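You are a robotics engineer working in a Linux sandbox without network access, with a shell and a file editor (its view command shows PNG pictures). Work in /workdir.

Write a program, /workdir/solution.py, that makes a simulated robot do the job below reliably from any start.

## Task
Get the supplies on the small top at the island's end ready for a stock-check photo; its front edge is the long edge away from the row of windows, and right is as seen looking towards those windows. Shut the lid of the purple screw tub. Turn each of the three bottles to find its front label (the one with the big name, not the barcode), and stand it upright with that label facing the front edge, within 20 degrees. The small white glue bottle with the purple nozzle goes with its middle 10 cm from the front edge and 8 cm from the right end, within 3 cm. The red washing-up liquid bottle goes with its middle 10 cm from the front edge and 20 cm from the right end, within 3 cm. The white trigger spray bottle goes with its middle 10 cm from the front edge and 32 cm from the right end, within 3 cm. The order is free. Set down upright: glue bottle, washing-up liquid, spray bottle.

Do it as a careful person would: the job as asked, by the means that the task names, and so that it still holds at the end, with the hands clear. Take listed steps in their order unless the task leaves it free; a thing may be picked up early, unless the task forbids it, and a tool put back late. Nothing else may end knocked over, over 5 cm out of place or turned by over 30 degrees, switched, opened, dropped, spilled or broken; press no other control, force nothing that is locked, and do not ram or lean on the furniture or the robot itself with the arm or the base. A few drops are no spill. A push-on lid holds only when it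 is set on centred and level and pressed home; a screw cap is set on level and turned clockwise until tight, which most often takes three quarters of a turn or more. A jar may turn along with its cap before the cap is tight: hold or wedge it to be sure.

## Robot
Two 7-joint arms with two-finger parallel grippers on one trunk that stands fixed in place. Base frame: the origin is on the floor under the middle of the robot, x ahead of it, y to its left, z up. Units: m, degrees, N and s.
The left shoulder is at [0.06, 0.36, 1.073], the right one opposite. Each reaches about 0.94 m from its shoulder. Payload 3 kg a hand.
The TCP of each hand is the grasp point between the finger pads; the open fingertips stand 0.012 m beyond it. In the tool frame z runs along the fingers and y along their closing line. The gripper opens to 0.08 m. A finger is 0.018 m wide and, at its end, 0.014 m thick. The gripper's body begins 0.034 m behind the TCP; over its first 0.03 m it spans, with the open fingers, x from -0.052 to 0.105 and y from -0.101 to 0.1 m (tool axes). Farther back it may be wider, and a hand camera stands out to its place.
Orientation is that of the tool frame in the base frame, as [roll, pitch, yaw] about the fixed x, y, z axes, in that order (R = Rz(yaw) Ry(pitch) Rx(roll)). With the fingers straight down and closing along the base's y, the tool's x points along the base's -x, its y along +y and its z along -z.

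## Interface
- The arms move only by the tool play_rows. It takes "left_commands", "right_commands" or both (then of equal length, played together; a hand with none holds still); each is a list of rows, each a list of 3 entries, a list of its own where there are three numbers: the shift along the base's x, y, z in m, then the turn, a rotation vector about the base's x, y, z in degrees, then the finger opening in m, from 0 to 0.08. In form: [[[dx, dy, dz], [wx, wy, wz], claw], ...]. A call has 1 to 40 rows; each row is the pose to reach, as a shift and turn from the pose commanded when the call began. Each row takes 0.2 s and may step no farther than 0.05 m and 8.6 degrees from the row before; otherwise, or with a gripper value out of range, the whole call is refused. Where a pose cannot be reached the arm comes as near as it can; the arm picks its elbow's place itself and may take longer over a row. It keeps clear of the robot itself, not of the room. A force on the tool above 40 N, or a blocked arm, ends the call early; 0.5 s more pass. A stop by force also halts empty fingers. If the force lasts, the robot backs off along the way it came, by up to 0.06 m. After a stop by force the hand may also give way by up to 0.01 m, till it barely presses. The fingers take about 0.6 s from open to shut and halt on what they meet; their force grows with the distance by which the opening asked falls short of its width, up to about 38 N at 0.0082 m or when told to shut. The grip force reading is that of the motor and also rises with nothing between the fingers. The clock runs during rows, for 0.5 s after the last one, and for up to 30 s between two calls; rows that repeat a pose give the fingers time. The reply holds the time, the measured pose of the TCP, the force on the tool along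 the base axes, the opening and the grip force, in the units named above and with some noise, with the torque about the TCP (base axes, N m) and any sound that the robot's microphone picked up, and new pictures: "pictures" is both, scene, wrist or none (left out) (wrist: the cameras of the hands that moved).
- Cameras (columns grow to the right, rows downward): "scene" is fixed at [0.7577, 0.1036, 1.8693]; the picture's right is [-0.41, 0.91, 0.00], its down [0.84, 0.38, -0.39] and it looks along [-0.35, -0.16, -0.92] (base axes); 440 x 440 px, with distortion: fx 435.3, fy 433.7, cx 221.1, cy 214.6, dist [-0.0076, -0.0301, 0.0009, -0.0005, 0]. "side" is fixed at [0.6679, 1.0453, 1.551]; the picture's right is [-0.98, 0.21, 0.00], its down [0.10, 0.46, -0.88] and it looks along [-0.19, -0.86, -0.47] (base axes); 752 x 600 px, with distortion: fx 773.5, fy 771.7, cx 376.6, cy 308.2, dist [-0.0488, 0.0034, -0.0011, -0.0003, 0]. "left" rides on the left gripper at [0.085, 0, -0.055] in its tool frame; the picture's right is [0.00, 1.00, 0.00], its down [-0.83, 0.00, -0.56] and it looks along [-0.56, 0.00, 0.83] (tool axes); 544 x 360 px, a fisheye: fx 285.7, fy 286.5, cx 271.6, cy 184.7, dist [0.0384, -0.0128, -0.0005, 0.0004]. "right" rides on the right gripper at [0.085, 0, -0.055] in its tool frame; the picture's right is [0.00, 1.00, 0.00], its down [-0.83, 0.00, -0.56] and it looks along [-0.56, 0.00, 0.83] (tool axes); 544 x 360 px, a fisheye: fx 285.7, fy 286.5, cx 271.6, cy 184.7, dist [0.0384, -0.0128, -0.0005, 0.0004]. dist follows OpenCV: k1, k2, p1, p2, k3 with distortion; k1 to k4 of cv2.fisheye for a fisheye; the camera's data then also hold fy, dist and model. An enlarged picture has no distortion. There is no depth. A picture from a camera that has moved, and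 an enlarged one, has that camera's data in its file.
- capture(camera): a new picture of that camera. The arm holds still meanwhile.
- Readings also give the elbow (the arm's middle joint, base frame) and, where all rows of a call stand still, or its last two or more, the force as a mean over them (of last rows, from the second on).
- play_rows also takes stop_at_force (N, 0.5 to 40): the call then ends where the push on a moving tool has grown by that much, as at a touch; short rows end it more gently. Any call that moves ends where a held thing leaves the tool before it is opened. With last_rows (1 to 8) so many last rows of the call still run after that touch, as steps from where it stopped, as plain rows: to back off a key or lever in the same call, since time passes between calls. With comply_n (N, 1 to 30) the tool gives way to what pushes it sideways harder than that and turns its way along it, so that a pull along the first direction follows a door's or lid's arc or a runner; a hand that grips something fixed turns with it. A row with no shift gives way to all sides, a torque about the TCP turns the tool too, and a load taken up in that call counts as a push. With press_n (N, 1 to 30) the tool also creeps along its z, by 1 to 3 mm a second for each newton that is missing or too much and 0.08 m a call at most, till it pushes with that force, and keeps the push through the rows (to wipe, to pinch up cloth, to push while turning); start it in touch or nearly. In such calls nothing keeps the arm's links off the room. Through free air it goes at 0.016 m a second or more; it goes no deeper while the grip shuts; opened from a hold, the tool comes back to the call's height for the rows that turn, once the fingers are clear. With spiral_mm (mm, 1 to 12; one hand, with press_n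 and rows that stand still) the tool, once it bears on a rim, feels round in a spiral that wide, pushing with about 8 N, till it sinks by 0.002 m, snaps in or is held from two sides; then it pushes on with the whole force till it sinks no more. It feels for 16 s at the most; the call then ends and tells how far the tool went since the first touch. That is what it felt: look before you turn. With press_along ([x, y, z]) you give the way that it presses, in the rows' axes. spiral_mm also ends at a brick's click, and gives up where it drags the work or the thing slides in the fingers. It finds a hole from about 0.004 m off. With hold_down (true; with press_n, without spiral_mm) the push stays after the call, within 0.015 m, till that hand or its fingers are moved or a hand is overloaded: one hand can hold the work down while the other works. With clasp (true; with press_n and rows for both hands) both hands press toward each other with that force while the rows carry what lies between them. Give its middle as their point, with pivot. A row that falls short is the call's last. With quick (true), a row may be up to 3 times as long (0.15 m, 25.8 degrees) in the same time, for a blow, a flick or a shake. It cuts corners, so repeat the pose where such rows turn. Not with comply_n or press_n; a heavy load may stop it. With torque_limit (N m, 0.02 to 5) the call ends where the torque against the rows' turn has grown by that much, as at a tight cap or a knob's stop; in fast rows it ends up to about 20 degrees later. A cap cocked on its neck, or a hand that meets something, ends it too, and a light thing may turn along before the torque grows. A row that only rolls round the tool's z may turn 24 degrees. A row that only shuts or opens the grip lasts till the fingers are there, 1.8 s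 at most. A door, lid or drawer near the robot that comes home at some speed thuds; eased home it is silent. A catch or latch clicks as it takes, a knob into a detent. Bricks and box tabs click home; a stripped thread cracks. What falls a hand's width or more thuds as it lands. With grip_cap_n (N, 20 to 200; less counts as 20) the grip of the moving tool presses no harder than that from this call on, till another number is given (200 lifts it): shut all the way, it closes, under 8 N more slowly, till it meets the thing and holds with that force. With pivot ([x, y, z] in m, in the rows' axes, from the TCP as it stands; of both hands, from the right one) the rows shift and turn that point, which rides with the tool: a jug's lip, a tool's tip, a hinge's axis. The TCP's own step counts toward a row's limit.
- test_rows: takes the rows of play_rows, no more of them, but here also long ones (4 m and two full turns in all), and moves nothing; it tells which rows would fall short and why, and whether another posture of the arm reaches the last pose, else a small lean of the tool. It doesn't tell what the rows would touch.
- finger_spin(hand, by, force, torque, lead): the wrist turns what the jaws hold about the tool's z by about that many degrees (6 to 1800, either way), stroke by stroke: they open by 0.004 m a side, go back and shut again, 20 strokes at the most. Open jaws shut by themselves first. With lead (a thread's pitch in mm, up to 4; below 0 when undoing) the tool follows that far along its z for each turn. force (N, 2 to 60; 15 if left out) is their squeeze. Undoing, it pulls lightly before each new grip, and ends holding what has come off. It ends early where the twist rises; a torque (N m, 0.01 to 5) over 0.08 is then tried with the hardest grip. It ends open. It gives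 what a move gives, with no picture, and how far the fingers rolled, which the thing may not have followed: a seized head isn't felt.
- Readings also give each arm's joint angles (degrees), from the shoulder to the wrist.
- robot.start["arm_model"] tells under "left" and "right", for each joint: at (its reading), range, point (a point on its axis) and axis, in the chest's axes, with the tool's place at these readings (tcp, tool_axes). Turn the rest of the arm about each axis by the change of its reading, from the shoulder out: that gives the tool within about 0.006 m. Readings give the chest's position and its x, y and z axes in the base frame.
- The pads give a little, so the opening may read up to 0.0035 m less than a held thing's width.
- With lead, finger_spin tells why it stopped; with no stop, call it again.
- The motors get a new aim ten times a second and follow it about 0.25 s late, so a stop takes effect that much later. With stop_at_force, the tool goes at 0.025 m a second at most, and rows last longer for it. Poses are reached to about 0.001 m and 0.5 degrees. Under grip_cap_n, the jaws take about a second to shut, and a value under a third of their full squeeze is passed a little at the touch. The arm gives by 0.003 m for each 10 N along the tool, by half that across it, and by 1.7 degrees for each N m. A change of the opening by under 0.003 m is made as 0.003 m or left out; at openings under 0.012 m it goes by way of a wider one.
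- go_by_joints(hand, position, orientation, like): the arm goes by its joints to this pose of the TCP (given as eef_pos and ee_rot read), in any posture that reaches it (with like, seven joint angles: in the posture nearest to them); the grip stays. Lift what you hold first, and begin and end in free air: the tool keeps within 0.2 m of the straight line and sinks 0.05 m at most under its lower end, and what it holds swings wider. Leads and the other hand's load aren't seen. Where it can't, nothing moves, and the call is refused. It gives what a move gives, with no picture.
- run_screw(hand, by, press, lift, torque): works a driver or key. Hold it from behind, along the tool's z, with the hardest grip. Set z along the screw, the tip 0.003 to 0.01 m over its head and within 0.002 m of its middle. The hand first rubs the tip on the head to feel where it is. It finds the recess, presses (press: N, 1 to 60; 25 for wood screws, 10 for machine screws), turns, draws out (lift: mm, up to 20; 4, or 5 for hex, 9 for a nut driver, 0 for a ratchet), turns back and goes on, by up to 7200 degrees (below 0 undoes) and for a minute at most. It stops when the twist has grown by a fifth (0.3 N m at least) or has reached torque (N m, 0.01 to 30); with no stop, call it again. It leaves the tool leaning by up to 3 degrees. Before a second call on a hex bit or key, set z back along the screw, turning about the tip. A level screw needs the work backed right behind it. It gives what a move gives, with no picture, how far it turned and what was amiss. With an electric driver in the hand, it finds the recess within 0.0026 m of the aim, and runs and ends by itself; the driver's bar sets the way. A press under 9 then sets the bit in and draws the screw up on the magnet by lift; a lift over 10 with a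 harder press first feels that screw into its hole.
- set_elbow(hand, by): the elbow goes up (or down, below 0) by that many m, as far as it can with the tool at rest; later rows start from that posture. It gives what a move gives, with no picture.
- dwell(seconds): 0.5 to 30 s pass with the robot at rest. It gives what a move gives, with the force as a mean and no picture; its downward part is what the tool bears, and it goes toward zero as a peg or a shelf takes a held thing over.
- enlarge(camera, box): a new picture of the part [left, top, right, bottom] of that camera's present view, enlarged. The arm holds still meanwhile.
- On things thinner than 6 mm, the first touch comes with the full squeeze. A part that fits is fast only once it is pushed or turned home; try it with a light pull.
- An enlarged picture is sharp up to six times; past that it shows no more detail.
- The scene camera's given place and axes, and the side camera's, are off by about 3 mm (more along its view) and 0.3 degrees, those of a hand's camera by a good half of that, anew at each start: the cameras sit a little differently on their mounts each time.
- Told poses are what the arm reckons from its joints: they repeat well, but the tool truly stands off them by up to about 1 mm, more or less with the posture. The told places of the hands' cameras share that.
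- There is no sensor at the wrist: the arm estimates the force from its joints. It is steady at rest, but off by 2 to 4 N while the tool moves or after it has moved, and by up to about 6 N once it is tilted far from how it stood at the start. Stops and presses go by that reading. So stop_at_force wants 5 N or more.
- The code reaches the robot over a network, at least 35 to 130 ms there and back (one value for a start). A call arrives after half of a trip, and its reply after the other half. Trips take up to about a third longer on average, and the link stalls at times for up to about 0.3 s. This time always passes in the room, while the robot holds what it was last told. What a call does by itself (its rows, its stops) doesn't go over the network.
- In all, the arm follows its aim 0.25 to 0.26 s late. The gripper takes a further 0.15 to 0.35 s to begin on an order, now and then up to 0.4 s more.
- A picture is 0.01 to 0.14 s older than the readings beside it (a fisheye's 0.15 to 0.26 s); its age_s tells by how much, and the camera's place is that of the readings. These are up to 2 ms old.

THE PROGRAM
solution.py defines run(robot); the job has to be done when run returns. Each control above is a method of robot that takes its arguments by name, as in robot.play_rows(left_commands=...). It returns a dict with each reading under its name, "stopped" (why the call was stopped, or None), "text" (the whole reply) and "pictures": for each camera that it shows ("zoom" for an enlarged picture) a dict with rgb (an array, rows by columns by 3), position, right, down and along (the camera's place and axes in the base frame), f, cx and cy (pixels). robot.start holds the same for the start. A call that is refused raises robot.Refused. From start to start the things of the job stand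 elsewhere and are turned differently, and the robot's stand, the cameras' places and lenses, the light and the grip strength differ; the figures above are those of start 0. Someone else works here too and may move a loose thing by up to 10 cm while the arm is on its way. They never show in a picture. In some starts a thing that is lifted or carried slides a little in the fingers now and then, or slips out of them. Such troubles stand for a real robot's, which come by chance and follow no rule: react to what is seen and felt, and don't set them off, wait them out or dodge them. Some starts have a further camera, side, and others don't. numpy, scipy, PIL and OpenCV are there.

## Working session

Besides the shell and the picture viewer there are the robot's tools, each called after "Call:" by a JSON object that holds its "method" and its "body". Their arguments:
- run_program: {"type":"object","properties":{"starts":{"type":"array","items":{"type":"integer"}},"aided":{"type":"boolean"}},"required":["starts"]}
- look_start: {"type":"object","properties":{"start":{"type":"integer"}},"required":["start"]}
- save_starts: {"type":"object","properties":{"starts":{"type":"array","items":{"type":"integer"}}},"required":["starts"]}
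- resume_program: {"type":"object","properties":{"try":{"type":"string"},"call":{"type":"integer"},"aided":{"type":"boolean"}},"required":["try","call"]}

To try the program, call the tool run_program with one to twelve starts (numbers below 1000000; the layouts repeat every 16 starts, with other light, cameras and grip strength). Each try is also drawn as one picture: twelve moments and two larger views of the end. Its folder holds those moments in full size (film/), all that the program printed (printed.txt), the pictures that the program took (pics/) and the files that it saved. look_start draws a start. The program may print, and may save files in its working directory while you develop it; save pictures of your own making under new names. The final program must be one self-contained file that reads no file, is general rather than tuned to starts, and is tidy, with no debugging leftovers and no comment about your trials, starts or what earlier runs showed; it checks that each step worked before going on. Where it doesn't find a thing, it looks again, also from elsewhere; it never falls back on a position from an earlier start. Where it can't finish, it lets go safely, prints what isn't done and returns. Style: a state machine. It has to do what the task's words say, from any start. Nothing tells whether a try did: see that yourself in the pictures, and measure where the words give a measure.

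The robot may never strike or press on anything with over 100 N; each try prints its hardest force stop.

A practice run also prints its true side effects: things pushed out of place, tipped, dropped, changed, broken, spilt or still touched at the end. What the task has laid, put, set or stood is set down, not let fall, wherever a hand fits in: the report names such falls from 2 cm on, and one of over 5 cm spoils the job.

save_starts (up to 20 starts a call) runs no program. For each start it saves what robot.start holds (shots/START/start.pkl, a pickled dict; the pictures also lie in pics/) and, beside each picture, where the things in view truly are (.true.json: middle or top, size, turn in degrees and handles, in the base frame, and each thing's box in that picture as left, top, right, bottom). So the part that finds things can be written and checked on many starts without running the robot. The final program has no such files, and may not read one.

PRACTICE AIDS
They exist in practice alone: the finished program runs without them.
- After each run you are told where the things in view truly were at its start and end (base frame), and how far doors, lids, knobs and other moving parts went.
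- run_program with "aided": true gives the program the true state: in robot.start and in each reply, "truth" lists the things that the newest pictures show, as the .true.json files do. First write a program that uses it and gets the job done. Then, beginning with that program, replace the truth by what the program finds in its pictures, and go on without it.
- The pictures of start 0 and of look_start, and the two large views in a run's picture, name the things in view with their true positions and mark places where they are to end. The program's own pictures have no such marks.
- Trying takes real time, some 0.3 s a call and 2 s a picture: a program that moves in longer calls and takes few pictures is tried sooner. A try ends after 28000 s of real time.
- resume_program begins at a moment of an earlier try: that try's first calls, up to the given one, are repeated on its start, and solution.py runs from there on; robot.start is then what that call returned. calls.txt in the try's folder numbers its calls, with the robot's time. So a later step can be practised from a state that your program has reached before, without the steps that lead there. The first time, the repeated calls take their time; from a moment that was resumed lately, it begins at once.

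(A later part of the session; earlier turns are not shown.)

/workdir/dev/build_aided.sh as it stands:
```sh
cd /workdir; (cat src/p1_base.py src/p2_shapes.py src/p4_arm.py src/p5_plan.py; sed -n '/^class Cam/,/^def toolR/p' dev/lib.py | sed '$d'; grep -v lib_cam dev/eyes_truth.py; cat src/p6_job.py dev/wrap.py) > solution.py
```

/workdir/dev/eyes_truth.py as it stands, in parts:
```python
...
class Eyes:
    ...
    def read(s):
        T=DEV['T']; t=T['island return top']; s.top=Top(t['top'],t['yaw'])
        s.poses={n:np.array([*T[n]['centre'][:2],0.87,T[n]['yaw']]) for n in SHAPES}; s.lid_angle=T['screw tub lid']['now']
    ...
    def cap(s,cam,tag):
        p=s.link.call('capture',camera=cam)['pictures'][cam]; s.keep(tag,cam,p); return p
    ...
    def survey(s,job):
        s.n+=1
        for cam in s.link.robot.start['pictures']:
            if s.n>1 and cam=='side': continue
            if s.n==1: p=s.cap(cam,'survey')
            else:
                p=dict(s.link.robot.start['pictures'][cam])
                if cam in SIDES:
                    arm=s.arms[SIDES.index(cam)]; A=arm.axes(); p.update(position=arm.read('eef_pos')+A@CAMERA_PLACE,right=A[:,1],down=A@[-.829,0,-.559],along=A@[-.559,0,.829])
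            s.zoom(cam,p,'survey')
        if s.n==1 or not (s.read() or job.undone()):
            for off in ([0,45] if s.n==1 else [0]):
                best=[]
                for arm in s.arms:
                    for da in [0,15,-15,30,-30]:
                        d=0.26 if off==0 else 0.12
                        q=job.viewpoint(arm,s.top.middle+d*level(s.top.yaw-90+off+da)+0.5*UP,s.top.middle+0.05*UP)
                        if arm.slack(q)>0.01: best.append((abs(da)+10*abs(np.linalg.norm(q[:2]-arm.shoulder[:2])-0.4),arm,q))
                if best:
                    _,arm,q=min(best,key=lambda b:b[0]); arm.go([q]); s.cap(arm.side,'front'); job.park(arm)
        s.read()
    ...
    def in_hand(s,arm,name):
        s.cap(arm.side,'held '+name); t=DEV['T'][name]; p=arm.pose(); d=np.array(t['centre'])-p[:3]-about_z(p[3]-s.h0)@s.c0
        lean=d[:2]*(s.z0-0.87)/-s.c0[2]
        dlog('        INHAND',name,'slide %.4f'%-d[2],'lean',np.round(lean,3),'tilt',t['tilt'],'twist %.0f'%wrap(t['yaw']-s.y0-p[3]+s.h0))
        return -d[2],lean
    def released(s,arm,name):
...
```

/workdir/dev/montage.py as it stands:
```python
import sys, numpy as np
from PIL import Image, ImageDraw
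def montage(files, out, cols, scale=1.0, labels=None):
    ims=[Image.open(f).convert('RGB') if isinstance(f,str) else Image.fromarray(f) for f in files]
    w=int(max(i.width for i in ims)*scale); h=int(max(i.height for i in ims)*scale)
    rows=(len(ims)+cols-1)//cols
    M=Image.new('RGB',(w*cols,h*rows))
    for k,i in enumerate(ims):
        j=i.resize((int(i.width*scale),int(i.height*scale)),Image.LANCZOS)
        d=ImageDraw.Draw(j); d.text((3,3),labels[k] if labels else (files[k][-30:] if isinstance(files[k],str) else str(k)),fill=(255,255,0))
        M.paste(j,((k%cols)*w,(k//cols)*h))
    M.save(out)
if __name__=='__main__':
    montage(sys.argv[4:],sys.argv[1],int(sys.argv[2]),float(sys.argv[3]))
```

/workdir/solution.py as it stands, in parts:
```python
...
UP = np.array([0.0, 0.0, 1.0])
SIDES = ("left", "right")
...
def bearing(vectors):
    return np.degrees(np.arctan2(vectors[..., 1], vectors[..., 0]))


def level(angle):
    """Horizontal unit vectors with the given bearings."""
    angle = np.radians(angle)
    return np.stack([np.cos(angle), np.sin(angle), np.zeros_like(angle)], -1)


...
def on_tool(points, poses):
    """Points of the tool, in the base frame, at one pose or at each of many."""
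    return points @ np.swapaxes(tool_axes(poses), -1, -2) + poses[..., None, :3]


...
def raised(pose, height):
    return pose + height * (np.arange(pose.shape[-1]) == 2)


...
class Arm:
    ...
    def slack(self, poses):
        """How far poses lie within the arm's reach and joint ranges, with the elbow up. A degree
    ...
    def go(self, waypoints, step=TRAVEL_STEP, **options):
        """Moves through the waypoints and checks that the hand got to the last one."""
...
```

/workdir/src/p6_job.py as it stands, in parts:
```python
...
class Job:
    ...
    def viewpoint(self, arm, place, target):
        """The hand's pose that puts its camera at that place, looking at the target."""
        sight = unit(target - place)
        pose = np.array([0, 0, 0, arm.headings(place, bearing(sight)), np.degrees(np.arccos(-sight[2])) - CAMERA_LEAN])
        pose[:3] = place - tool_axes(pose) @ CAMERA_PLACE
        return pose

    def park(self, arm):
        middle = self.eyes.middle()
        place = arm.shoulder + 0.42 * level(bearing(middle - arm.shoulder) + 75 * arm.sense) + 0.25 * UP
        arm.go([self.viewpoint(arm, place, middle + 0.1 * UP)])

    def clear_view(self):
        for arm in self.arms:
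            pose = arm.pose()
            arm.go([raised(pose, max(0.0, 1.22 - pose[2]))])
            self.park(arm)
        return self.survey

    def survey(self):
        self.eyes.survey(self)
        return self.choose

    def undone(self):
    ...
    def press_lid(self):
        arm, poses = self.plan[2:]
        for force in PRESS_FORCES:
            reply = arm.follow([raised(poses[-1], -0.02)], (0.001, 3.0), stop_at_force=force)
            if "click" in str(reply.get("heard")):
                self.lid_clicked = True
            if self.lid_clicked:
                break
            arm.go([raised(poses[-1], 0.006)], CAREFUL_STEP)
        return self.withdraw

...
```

```bash
cd /workdir; cat > dev/showshots.py <<'E'
import sys,pickle; sys.path.insert(0,'dev')
from montage import montage
S=pickle.load(open(sys.argv[1]+'/shots.pkl','rb'))
if len(sys.argv)==2: print([(k,s['tag'][:10],s['cam']) for k,s in enumerate(S)])
else:
    K=[int(k) for k in sys.argv[4:]]; montage([S[k]['pic']['rgb'] for k in K],'view/a.png',int(sys.argv[2]),float(sys.argv[3]),[f"{k} {S[k]['tag']} {S[k]['cam']}" for k in K])
E
python3 dev/showshots.py runs/007_start24 | tr -d "' " | cut -c1-1900
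```

```text
[(0,survey,scene),(1,survey,scene_zoom),(2,survey,right),(3,survey,right_zoom),(4,survey,left),(5,survey,left_zoom),(6,survey,side),(7,survey,side_zoom),(8,front,left),(9,front,right),(10,hoverglue,left),(11,gripglue,left),(12,heldglue,left),(13,heldglue,left),(14,heldglue,left),(15,heldglue,left),(16,heldglue,left),(17,heldglue,left),(18,heldglue,left),(19,heldglue,left),(20,leftbehin,left),(21,survey,scene_zoom),(22,survey,right_zoom),(23,survey,left_zoom),(24,hoverwash,right),(25,gripwashi,right),(26,heldwashi,right),(27,heldwashi,right),(28,heldwashi,right),(29,releasedw,right),(30,gripwashi,right),(31,heldwashi,right),(32,heldwashi,right),(33,heldwashi,right),(34,heldwashi,right),(35,heldwashi,right),(36,heldwashi,right),(37,heldwashi,right),(38,heldwashi,right),(39,heldwashi,right),(40,heldwashi,right),(41,leftbehin,right),(42,survey,scene_zoom),(43,survey,right_zoom),(44,survey,left_zoom),(45,hoverscre,left),(46,leftbehin,left),(47,survey,scene_zoom),(48,survey,right_zoom),(49,survey,left_zoom),(50,hoverspra,left),(51,gripspray,left),(52,heldspray,left),(53,heldspray,left),(54,heldspray,left),(55,heldspray,left),(56,heldspray,left),(57,heldspray,left),(58,heldspray,left),(59,heldspray,left),(60,heldspray,left),(61,heldspray,left),(62,leftbehin,left),(63,survey,scene_zoom),(64,survey,right_zoom),(65,survey,left_zoom),(66,front,left)]
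```

```bash
cd /workdir; python3 dev/showshots.py runs/007_start24 4 0.8 3 5 64 65 8 9 66 10 11 19 24 25 26 45 46 50 51 58 62 41
```

```text
(no output)
```

View /workdir/view/a.png

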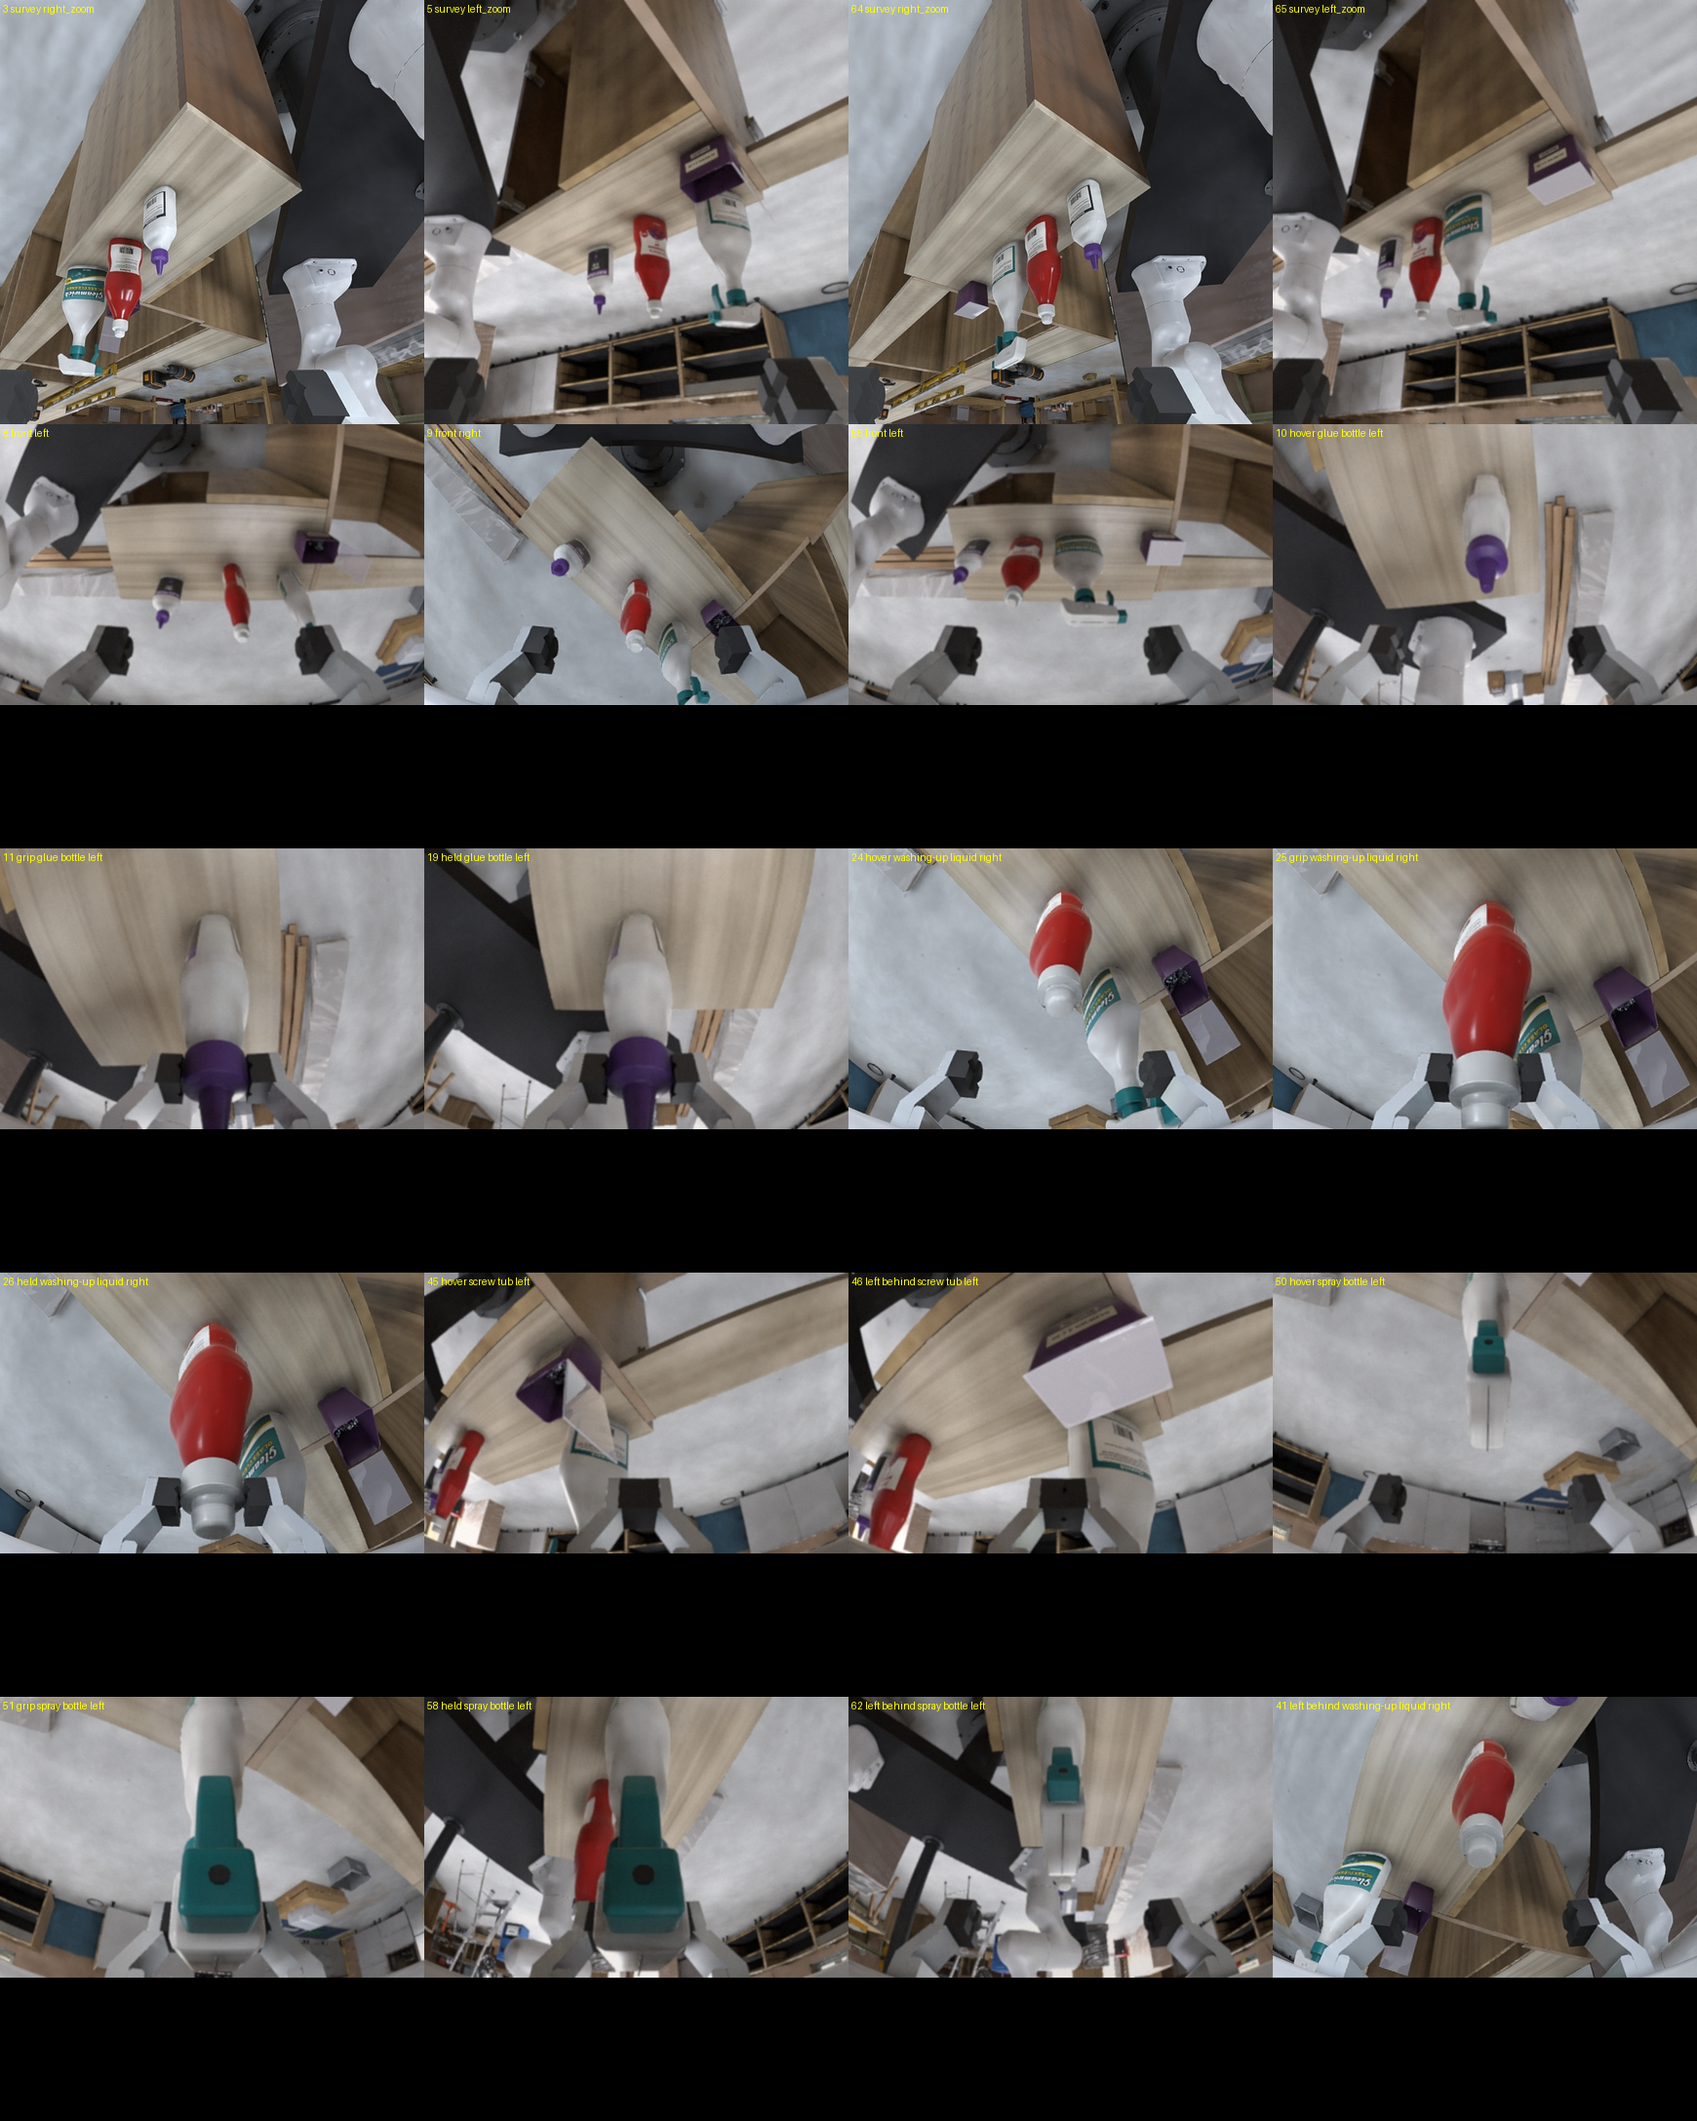

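```bash
cd /workdir
python3 - <<'E'
s=open('src/p6_job.py').read()
a=s.index('    def park(self, arm):'); b=s.index('    def clear_view(self):')
s=s[:a]+'''    def park(self, arm):
        middle = self.eyes.middle()
        fixed = [np.array(p["position"]) for name, p in self.link.robot.start["pictures"].items() if name not in SIDES]
        sights = np.concatenate([np.linspace(middle, place, 30) for place in fixed])
        best = []
        for swing, reach, height in itertools.product((75, 60, 90, 105), (0.42, 0.34), (0.25, 0.18)):
            place = arm.shoulder + reach * level(bearing(middle - arm.shoulder) + swing * arm.sense) + height * UP
            pose = self.viewpoint(arm, place, middle + 0.14 * UP)
            body = on_tool(np.array([[0, 0, -0.06], [0, 0, -0.22]]), pose)
            body = np.vstack([body, (body[1] + arm.shoulder + 0.33 * UP) / 2])
            gap = np.linalg.norm(body[:, None] - sights, axis=-1).min()
            if arm.slack(pose) > 0:
                best.append((min(gap, 0.22) - 0.0005 * abs(swing - 72) + 0.05 * (reach + height), pose))
        arm.go([max(best, key=lambda b: b[0])[1]])

'''+s[b:]
s=s.replace("(0.001, 3.0), stop_at_force=force","(0.0005, 3.0), stop_at_force=force").replace("raised(poses[-1], -0.02)","raised(poses[-1], -0.011)")
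open('src/p6_job.py','w').write(s)
s=open('dev/eyes_truth.py').read()
s=s.replace("s.top.middle+0.05*UP)","s.top.middle+0.16*UP+0.04*level(s.top.yaw+90))").replace("d=0.26 if off==0 else 0.12","d=0.30 if off==0 else 0.15")
s=s.replace("""        return -d[2],lean""","""        if -d[2]>0.004 or np.random.rand()<0.06:
            s.cap(SIDES[1-SIDES.index(arm.side)],'heldfar '+name); s.cap('scene','heldfar '+name)
        return -d[2],lean""")
open('dev/eyes_truth.py','w').write(s)
E
sh dev/build_aided.sh; python3 -m py_compile solution.py
```

```text
(no output)
```

Call:
{"method": "run_program", "body": {"starts": [1,3,5,6,7,9,10,12,13,14,16,20], "aided": true}}

```text
start 1: the program ran to its end; ended at 174 s after 152 calls; force stops 0; side effects: none; picture: runs/008_start1/film.png
truly, at the start (base frame, m): screw tub lid middle [0.716, 0.164, 0.987], turned to 105.0 degrees (shut 0.0, open 115.0); glue bottle middle [0.498, -0.211, 0.957], turned -54.0 degrees; island return top top [0.554, -0.068, 0.87], turned -135.0 degrees; washing-up liquid middle [0.582, -0.139, 0.982], turned 65.0 degrees; spray bottle middle [0.669, -0.065, 1.005], turned -15.0 degrees; spray bottle trigger middle [0.633, -0.056, 1.095], turned to -0.0 degrees (shut 0.0, open 20.0); screw tub middle [0.674, 0.122, 0.905], turned -135.0 degrees
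truly, at the end (base frame, m): screw tub lid middle [0.674, 0.122, 0.942], turned to -0.0 degrees (shut 0.0, open 115.0); glue bottle middle [0.388, -0.182, 0.958], turned -135.0 degrees; island return top top [0.554, -0.068, 0.87], turned -135.0 degrees; washing-up liquid middle [0.475, -0.093, 0.983], turned -138.0 degrees; spray bottle middle [0.56, -0.01, 1.005], turned -135.0 degrees
truly, parts that move: screw tub lid turns from 0 (shut) to 115 (open) degrees: 105 at the start, 0 to 105 on the way, -0 at the end; spray bottle trigger turns from 0 (shut) to 20 (open) degrees: -0 at the start, -0 to -0 on the way, -0 at the end
the spray bottle slid 0.017 [ 0.007 -0.009] at 1/5
not done: []

start 3: the program ran to its end; ended at 152 s after 114 calls; force stops 0; side effects: none; picture: runs/008_start3/film.png
truly, at the start (base frame, m): screw tub lid middle [0.742, 0.161, 0.987], turned to 105.0 degrees (shut 0.0, open 115.0); glue bottle middle [0.484, -0.218, 0.957], turned -61.0 degrees; island return top top [0.59, -0.033, 0.87], turned -135.0 degrees; washing-up liquid middle [0.593, -0.129, 0.982], turned 174.0 degrees; spray bottle middle [0.705, -0.042, 1.005], turned -15.0 degrees; spray bottle trigger middle [0.67, -0.033, 1.095], turned to -0.0 degrees (shut 0.0, open 20.0); screw tub middle [0.701, 0.12, 0.905], turned -135.0 degrees
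truly, at the end (base frame, m): screw tub lid middle [0.7, 0.118, 0.942], turned to -0.0 degrees (shut 0.0, open 115.0); glue bottle middle [0.424, -0.145, 0.958], turned -135.0 degrees; island return top top [0.59, -0.033, 0.87], turned -135.0 degrees; washing-up liquid middle [0.511, -0.061, 0.983], turned -135.0 degrees; spray bottle middle [0.594, 0.024, 1.005], turned -135.0 degrees
truly, parts that move: screw tub lid turns from 0 (shut) to 115 (open) degrees: 105 at the start, -0 to 105 on the way, -0 at the end; spray bottle trigger turns from 0 (shut) to 20 (open) degrees: -0 at the start, -0 to -0 on the way, -0 at the end
not done: []

start 5: the program ran to its end; ended at 146 s after 120 calls; force stops 0; side effects: none; picture: runs/008_start5/film.png
truly, at the start (base frame, m): screw tub lid middle [0.595, 0.167, 0.987], turned to 105.0 degrees (shut 0.0, open 115.0); glue bottle middle [0.377, -0.261, 0.957], turned 61.0 degrees; island return top top [0.484, -0.068, 0.87], turned -135.0 degrees; washing-up liquid middle [0.483, -0.158, 0.982], turned -125.0 degrees; spray bottle middle [0.596, -0.026, 1.005], turned -15.0 degrees; spray bottle trigger middle [0.56, -0.017, 1.095], turned to -0.0 degrees (shut 0.0, open 20.0); screw tub middle [0.554, 0.125, 0.905], turned -135.0 degrees
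truly, at the end (base frame, m): screw tub lid middle [0.554, 0.125, 0.942], turned to -0.0 degrees (shut 0.0, open 115.0); glue bottle middle [0.319, -0.183, 0.958], turned -135.0 degrees; island return top top [0.484, -0.068, 0.87], turned -135.0 degrees; washing-up liquid middle [0.405, -0.096, 0.982], turned -135.0 degrees; spray bottle middle [0.489, -0.01, 1.005], turned -135.0 degrees; spray bottle trigger middle [0.515, 0.016, 1.095], turned to -0.0 degrees (shut 0.0, open 20.0)
truly, parts that move: screw tub lid turns from 0 (shut) to 115 (open) degrees: 105 at the start, -0 to 105 on the way, -0 at the end; spray bottle trigger turns from 0 (shut) to 20 (open) degrees: -0 at the start, -0 to -0 on the way, -0 at the end
not done: []

start 6: the program ran to its end; ended at 176 s after 140 calls; force stops 0; side effects: none; picture: runs/008_start6/film.png
truly, at the start (base frame, m): screw tub lid middle [0.765, 0.143, 0.987], turned to 105.0 degrees (shut 0.0, open 115.0); glue bottle middle [0.586, -0.23, 0.957], turned -48.0 degrees; island return top top [0.59, -0.103, 0.87], turned -135.0 degrees; washing-up liquid middle [0.67, -0.155, 0.982], turned -27.0 degrees; spray bottle middle [0.76, -0.063, 1.005], turned -15.0 degrees; spray bottle trigger middle [0.724, -0.054, 1.095], turned to -0.0 degrees (shut 0.0, open 20.0); screw tub middle [0.723, 0.101, 0.905], turned -135.0 degrees
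truly, at the end (base frame, m): screw tub lid middle [0.723, 0.101, 0.942], turned to -0.0 degrees (shut 0.0, open 115.0); glue bottle middle [0.425, -0.217, 0.957], turned -135.0 degrees; island return top top [0.59, -0.103, 0.87], turned -135.0 degrees; washing-up liquid middle [0.51, -0.13, 0.983], turned -135.0 degrees; spray bottle middle [0.595, -0.046, 1.005], turned -135.0 degrees
truly, parts that move: screw tub lid turns from 0 (shut) to 115 (open) degrees: 105 at the start, -0 to 105 on the way, -0 at the end; spray bottle trigger turns from 0 (shut) to 20 (open) degrees: -0 at the start, -0 to -0 on the way, -0 at the end
not done: []

start 7: the program ran to its end; ended at 161 s after 130 calls; force stops 1, the hardest at 40 N; side effects: none; picture: runs/008_start7/film.png
truly, at the start (base frame, m): screw tub lid middle [0.703, 0.201, 0.987], turned to 105.0 degrees (shut 0.0, open 115.0); glue bottle middle [0.443, -0.238, 0.957], turned 53.0 degrees; island return top top [0.59, -0.032, 0.87], turned -135.0 degrees; washing-up liquid middle [0.557, -0.142, 0.982], turned 60.0 degrees; spray bottle middle [0.704, -0.004, 1.005], turned -15.0 degrees; spray bottle trigger middle [0.669, 0.005, 1.095], turned to -0.0 degrees (shut 0.0, open 20.0); screw tub middle [0.661, 0.159, 0.905], turned -135.0 degrees
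truly, at the end (base frame, m): screw tub lid middle [0.664, 0.159, 0.942], turned to -0.0 degrees (shut 0.0, open 115.0); glue bottle middle [0.426, -0.142, 0.958], turned -135.0 degrees; island return top top [0.59, -0.032, 0.87], turned -135.0 degrees; washing-up liquid middle [0.508, -0.059, 0.983], turned -135.0 degrees; spray bottle middle [0.594, 0.024, 1.005], turned -135.0 degrees
truly, parts that move: screw tub lid turns from 0 (shut) to 115 (open) degrees: 105 at the start, -0 to 105 on the way, -0 at the end; spray bottle trigger turns from 0 (shut) to 20 (open) degrees: -0 at the start, -0 to -0 on the way, -0 at the end
not done: []

start 9: the program ran to its end; ended at 157 s after 120 calls; force stops 0; side effects: none; picture: runs/008_start9/film.png
truly, at the start (base frame, m): screw tub lid middle [0.39, 0.598, 0.987], turned to 105.0 degrees (shut 0.0, open 115.0); glue bottle middle [0.509, 0.06, 0.957], turned 159.0 degrees; island return top top [0.44, 0.294, 0.87], turned -90.0 degrees; washing-up liquid middle [0.517, 0.263, 0.982], turned -94.0 degrees; spray bottle middle [0.508, 0.428, 1.005], turned 30.0 degrees; spray bottle trigger middle [0.476, 0.409, 1.095], turned to -0.0 degrees (shut 0.0, open 20.0); screw tub middle [0.39, 0.539, 0.905], turned -90.0 degrees
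truly, at the end (base frame, m): screw tub lid middle [0.39, 0.538, 0.942], turned to -0.0 degrees (shut 0.0, open 115.0); glue bottle middle [0.404, 0.097, 0.957], turned -91.0 degrees; island return top top [0.44, 0.294, 0.87], turned -90.0 degrees; washing-up liquid middle [0.405, 0.217, 0.983], turned -89.0 degrees; spray bottle middle [0.402, 0.338, 1.005], turned -90.0 degrees; spray bottle trigger middle [0.402, 0.375, 1.095], turned to -0.0 degrees (shut 0.0, open 20.0); screw tub middle [0.39, 0.538, 0.905], turned -90.0 degrees
truly, parts that move: screw tub lid turns from 0 (shut) to 115 (open) degrees: 105 at the start, -0 to 105 on the way, -0 at the end; spray bottle trigger turns from 0 (shut) to 20 (open) degrees: -0 at the start, -0 to -0 on the way, -0 at the end
not done: []

start 10: the program ran to its end; ended at 158 s after 124 calls; force stops 0; side effects: none; picture: runs/008_start10/film.png
truly, at the start (base frame, m): screw tub lid middle [0.731, 0.18, 0.987], turned to 105.0 degrees (shut 0.0, open 115.0); glue bottle middle [0.438, -0.281, 0.957], turned -157.0 degrees; island return top top [0.554, -0.068, 0.87], turned -135.0 degrees; washing-up liquid middle [0.576, -0.153, 0.982], turned 108.0 degrees; spray bottle middle [0.712, -0.028, 1.005], turned -15.0 degrees; spray bottle trigger middle [0.677, -0.019, 1.095], turned to -0.0 degrees (shut 0.0, open 20.0); screw tub middle [0.689, 0.138, 0.905], turned -135.0 degrees
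truly, at the end (base frame, m): screw tub lid middle [0.689, 0.137, 0.942], turned to -0.0 degrees (shut 0.0, open 115.0); glue bottle middle [0.389, -0.18, 0.957], turned -135.0 degrees; island return top top [0.554, -0.068, 0.87], turned -135.0 degrees; washing-up liquid middle [0.472, -0.097, 0.983], turned -135.0 degrees; spray bottle middle [0.559, -0.012, 1.005], turned -135.0 degrees
truly, parts that move: screw tub lid turns from 0 (shut) to 115 (open) degrees: 105 at the start, -0 to 105 on the way, -0 at the end; spray bottle trigger turns from 0 (shut) to 20 (open) degrees: -0 at the start, -0 to -0 on the way, -0 at the end
not done: []

start 12: the program ran to its end; ended at 162 s after 126 calls; force stops 0; side effects: none; picture: runs/008_start12/film.png
truly, at the start (base frame, m): screw tub lid middle [0.757, 0.205, 0.987], turned to 105.0 degrees (shut 0.0, open 115.0); glue bottle middle [0.461, -0.256, 0.957], turned -47.0 degrees; island return top top [0.59, -0.033, 0.87], turned -135.0 degrees; washing-up liquid middle [0.539, -0.173, 0.982], turned -5.0 degrees; spray bottle middle [0.715, -0.015, 1.005], turned -15.0 degrees; spray bottle trigger middle [0.679, -0.005, 1.095], turned to -0.0 degrees (shut 0.0, open 20.0); screw tub middle [0.715, 0.163, 0.905], turned -135.0 degrees
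truly, at the end (base frame, m): screw tub lid middle [0.714, 0.163, 0.942], turned to -0.0 degrees (shut 0.0, open 115.0); glue bottle middle [0.425, -0.145, 0.957], turned -135.0 degrees; island return top top [0.59, -0.033, 0.87], turned -135.0 degrees; washing-up liquid middle [0.51, -0.063, 0.983], turned -135.0 degrees; spray bottle middle [0.595, 0.026, 1.005], turned -135.0 degrees
truly, parts that move: screw tub lid turns from 0 (shut) to 115 (open) degrees: 105 at the start, -0 to 105 on the way, -0 at the end; spray bottle trigger turns from 0 (shut) to 20 (open) degrees: -0 at the start, -0 to -0 on the way, -0 at the end
not done: []

start 13: the program ran to its end; ended at 162 s after 130 calls; force stops 0; side effects: none; picture: runs/008_start13/film.png
truly, at the start (base frame, m): screw tub lid middle [0.744, 0.192, 0.987], turned to 105.0 degrees (shut 0.0, open 115.0); glue bottle middle [0.503, -0.248, 0.957], turned -29.0 degrees; island return top top [0.59, -0.032, 0.87], turned -135.0 degrees; washing-up liquid middle [0.652, -0.056, 0.982], turned -88.0 degrees; spray bottle middle [0.759, 0.002, 1.005], turned -15.0 degrees; spray bottle trigger middle [0.724, 0.011, 1.095], turned to -0.0 degrees (shut 0.0, open 20.0); screw tub middle [0.702, 0.151, 0.905], turned -135.0 degrees
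truly, at the end (base frame, m): screw tub lid middle [0.702, 0.15, 0.942], turned to -0.0 degrees (shut 0.0, open 115.0); glue bottle middle [0.426, -0.144, 0.957], turned -135.0 degrees; island return top top [0.59, -0.032, 0.87], turned -135.0 degrees; washing-up liquid middle [0.512, -0.059, 0.983], turned -135.0 degrees; spray bottle middle [0.595, 0.024, 1.005], turned -135.0 degrees
truly, parts that move: screw tub lid turns from 0 (shut) to 115 (open) degrees: 105 at the start, -0 to 105 on the way, -0 at the end; spray bottle trigger turns from 0 (shut) to 20 (open) degrees: -0 at the start, -0 to -0 on the way, -0 at the end
not done: []

start 14: the program ran to its end; ended at 158 s after 132 calls; force stops 0; side effects: none; picture: runs/008_start14/film.png
truly, at the start (base frame, m): screw tub lid middle [0.7, 0.149, 0.987], turned to 105.0 degrees (shut 0.0, open 115.0); glue bottle middle [0.458, -0.271, 0.957], turned -60.0 degrees; island return top top [0.519, -0.103, 0.87], turned -135.0 degrees; washing-up liquid middle [0.595, -0.169, 0.982], turned 85.0 degrees; spray bottle middle [0.676, -0.037, 1.005], turned -15.0 degrees; spray bottle trigger middle [0.641, -0.028, 1.095], turned to -0.0 degrees (shut 0.0, open 20.0); screw tub middle [0.658, 0.107, 0.905], turned -135.0 degrees
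truly, at the end (base frame, m): screw tub lid middle [0.658, 0.106, 0.942], turned to -0.0 degrees (shut 0.0, open 115.0); glue bottle middle [0.354, -0.215, 0.957], turned -135.0 degrees; island return top top [0.519, -0.103, 0.87], turned -135.0 degrees; washing-up liquid middle [0.439, -0.13, 0.983], turned -132.0 degrees; spray bottle middle [0.522, -0.045, 1.005], turned -135.0 degrees
truly, parts that move: screw tub lid turns from 0 (shut) to 115 (open) degrees: 105 at the start, -0 to 105 on the way, -0 at the end; spray bottle trigger turns from 0 (shut) to 20 (open) degrees: -0 at the start, -0 to -0 on the way, -0 at the end
not done: []

start 16: the program ran to its end; ended at 170 s after 126 calls; force stops 0; side effects: none; picture: runs/008_start16/film.png
truly, at the start (base frame, m): screw tub lid middle [0.687, 0.207, 0.987], turned to 105.0 degrees (shut 0.0, open 115.0); glue bottle middle [0.457, -0.222, 0.957], turned -11.0 degrees; island return top top [0.519, -0.032, 0.87], turned -135.0 degrees; washing-up liquid middle [0.545, -0.111, 0.982], turned -39.0 degrees; spray bottle middle [0.657, -0.025, 1.005], turned -15.0 degrees; spray bottle trigger middle [0.621, -0.015, 1.095], turned to -0.0 degrees (shut 0.0, open 20.0); screw tub middle [0.646, 0.165, 0.905], turned -135.0 degrees
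truly, at the end (base frame, m): screw tub lid middle [0.646, 0.165, 0.942], turned to -0.0 degrees (shut 0.0, open 115.0); glue bottle middle [0.355, -0.145, 0.957], turned -135.0 degrees; island return top top [0.519, -0.032, 0.87], turned -135.0 degrees; washing-up liquid middle [0.44, -0.061, 0.983], turned -135.0 degrees; spray bottle middle [0.527, 0.026, 1.005], turned -135.0 degrees
truly, parts that move: screw tub lid turns from 0 (shut) to 115 (open) degrees: 105 at the start, -0 to 105 on the way, -0 at the end; spray bottle trigger turns from 0 (shut) to 20 (open) degrees: -0 at the start, -0 to -0 on the way, -0 at the end
not done: []

start 20: the program ran to its end; ended at 151 s after 122 calls; force stops 0; side effects: none; picture: runs/008_start20/film.png
truly, at the start (base frame, m): screw tub lid middle [0.719, 0.168, 0.987], turned to 105.0 degrees (shut 0.0, open 115.0); glue bottle middle [0.435, -0.292, 0.957], turned 50.0 degrees; island return top top [0.554, -0.068, 0.87], turned -135.0 degrees; washing-up liquid middle [0.578, -0.163, 0.982], turned -104.0 degrees; spray bottle middle [0.7, -0.023, 1.005], turned -15.0 degrees; spray bottle trigger middle [0.665, -0.014, 1.095], turned to -0.0 degrees (shut 0.0, open 20.0); screw tub middle [0.677, 0.126, 0.905], turned -135.0 degrees
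truly, at the end (base frame, m): screw tub lid middle [0.677, 0.125, 0.942], turned to -0.0 degrees (shut 0.0, open 115.0); glue bottle middle [0.389, -0.182, 0.958], turned -135.0 degrees; island return top top [0.554, -0.068, 0.87], turned -135.0 degrees; washing-up liquid middle [0.474, -0.096, 0.982], turned -136.0 degrees; spray bottle middle [0.558, -0.01, 1.005], turned -135.0 degrees
truly, parts that move: screw tub lid turns from 0 (shut) to 115 (open) degrees: 105 at the start, -0 to 105 on the way, -0 at the end; spray bottle trigger turns from 0 (shut) to 20 (open) degrees: -0 at the start, -0 to -0 on the way, -0 at the end
not done: []
```

```bash
cd /workdir; ls; ls src dev runs; nproc; free -g
```

```text
__pycache__
dev
pics
runs
shots
solution.py
src
start0
view
dev:
build_aided.sh
e1.py
e2.py
e3.py
eyes_truth.py
hand.py
lib.py
montage.py
ortho.py
plantest.py
rect.py
showshots.py
tab.py
wrap.py

runs:
003_start0
004_start1
004_start12
004_start13
004_start14
004_start15
004_start3
004_start4
004_start7
005_start4
006_start0
006_start15
007_start11
007_start15
007_start2
007_start24
008_start1
008_start10
008_start12
008_start13
008_start14
008_start16
008_start20
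008_start3
008_start5
008_start6
008_start7
008_start9

src:
p1_base.py
p2_shapes.py
p4_arm.py
p5_plan.py
p6_job.py
2
               total        used        free      shared  buff/cache   available
Mem:               3           0           3           0           0           3
Swap:              0           0           0
```

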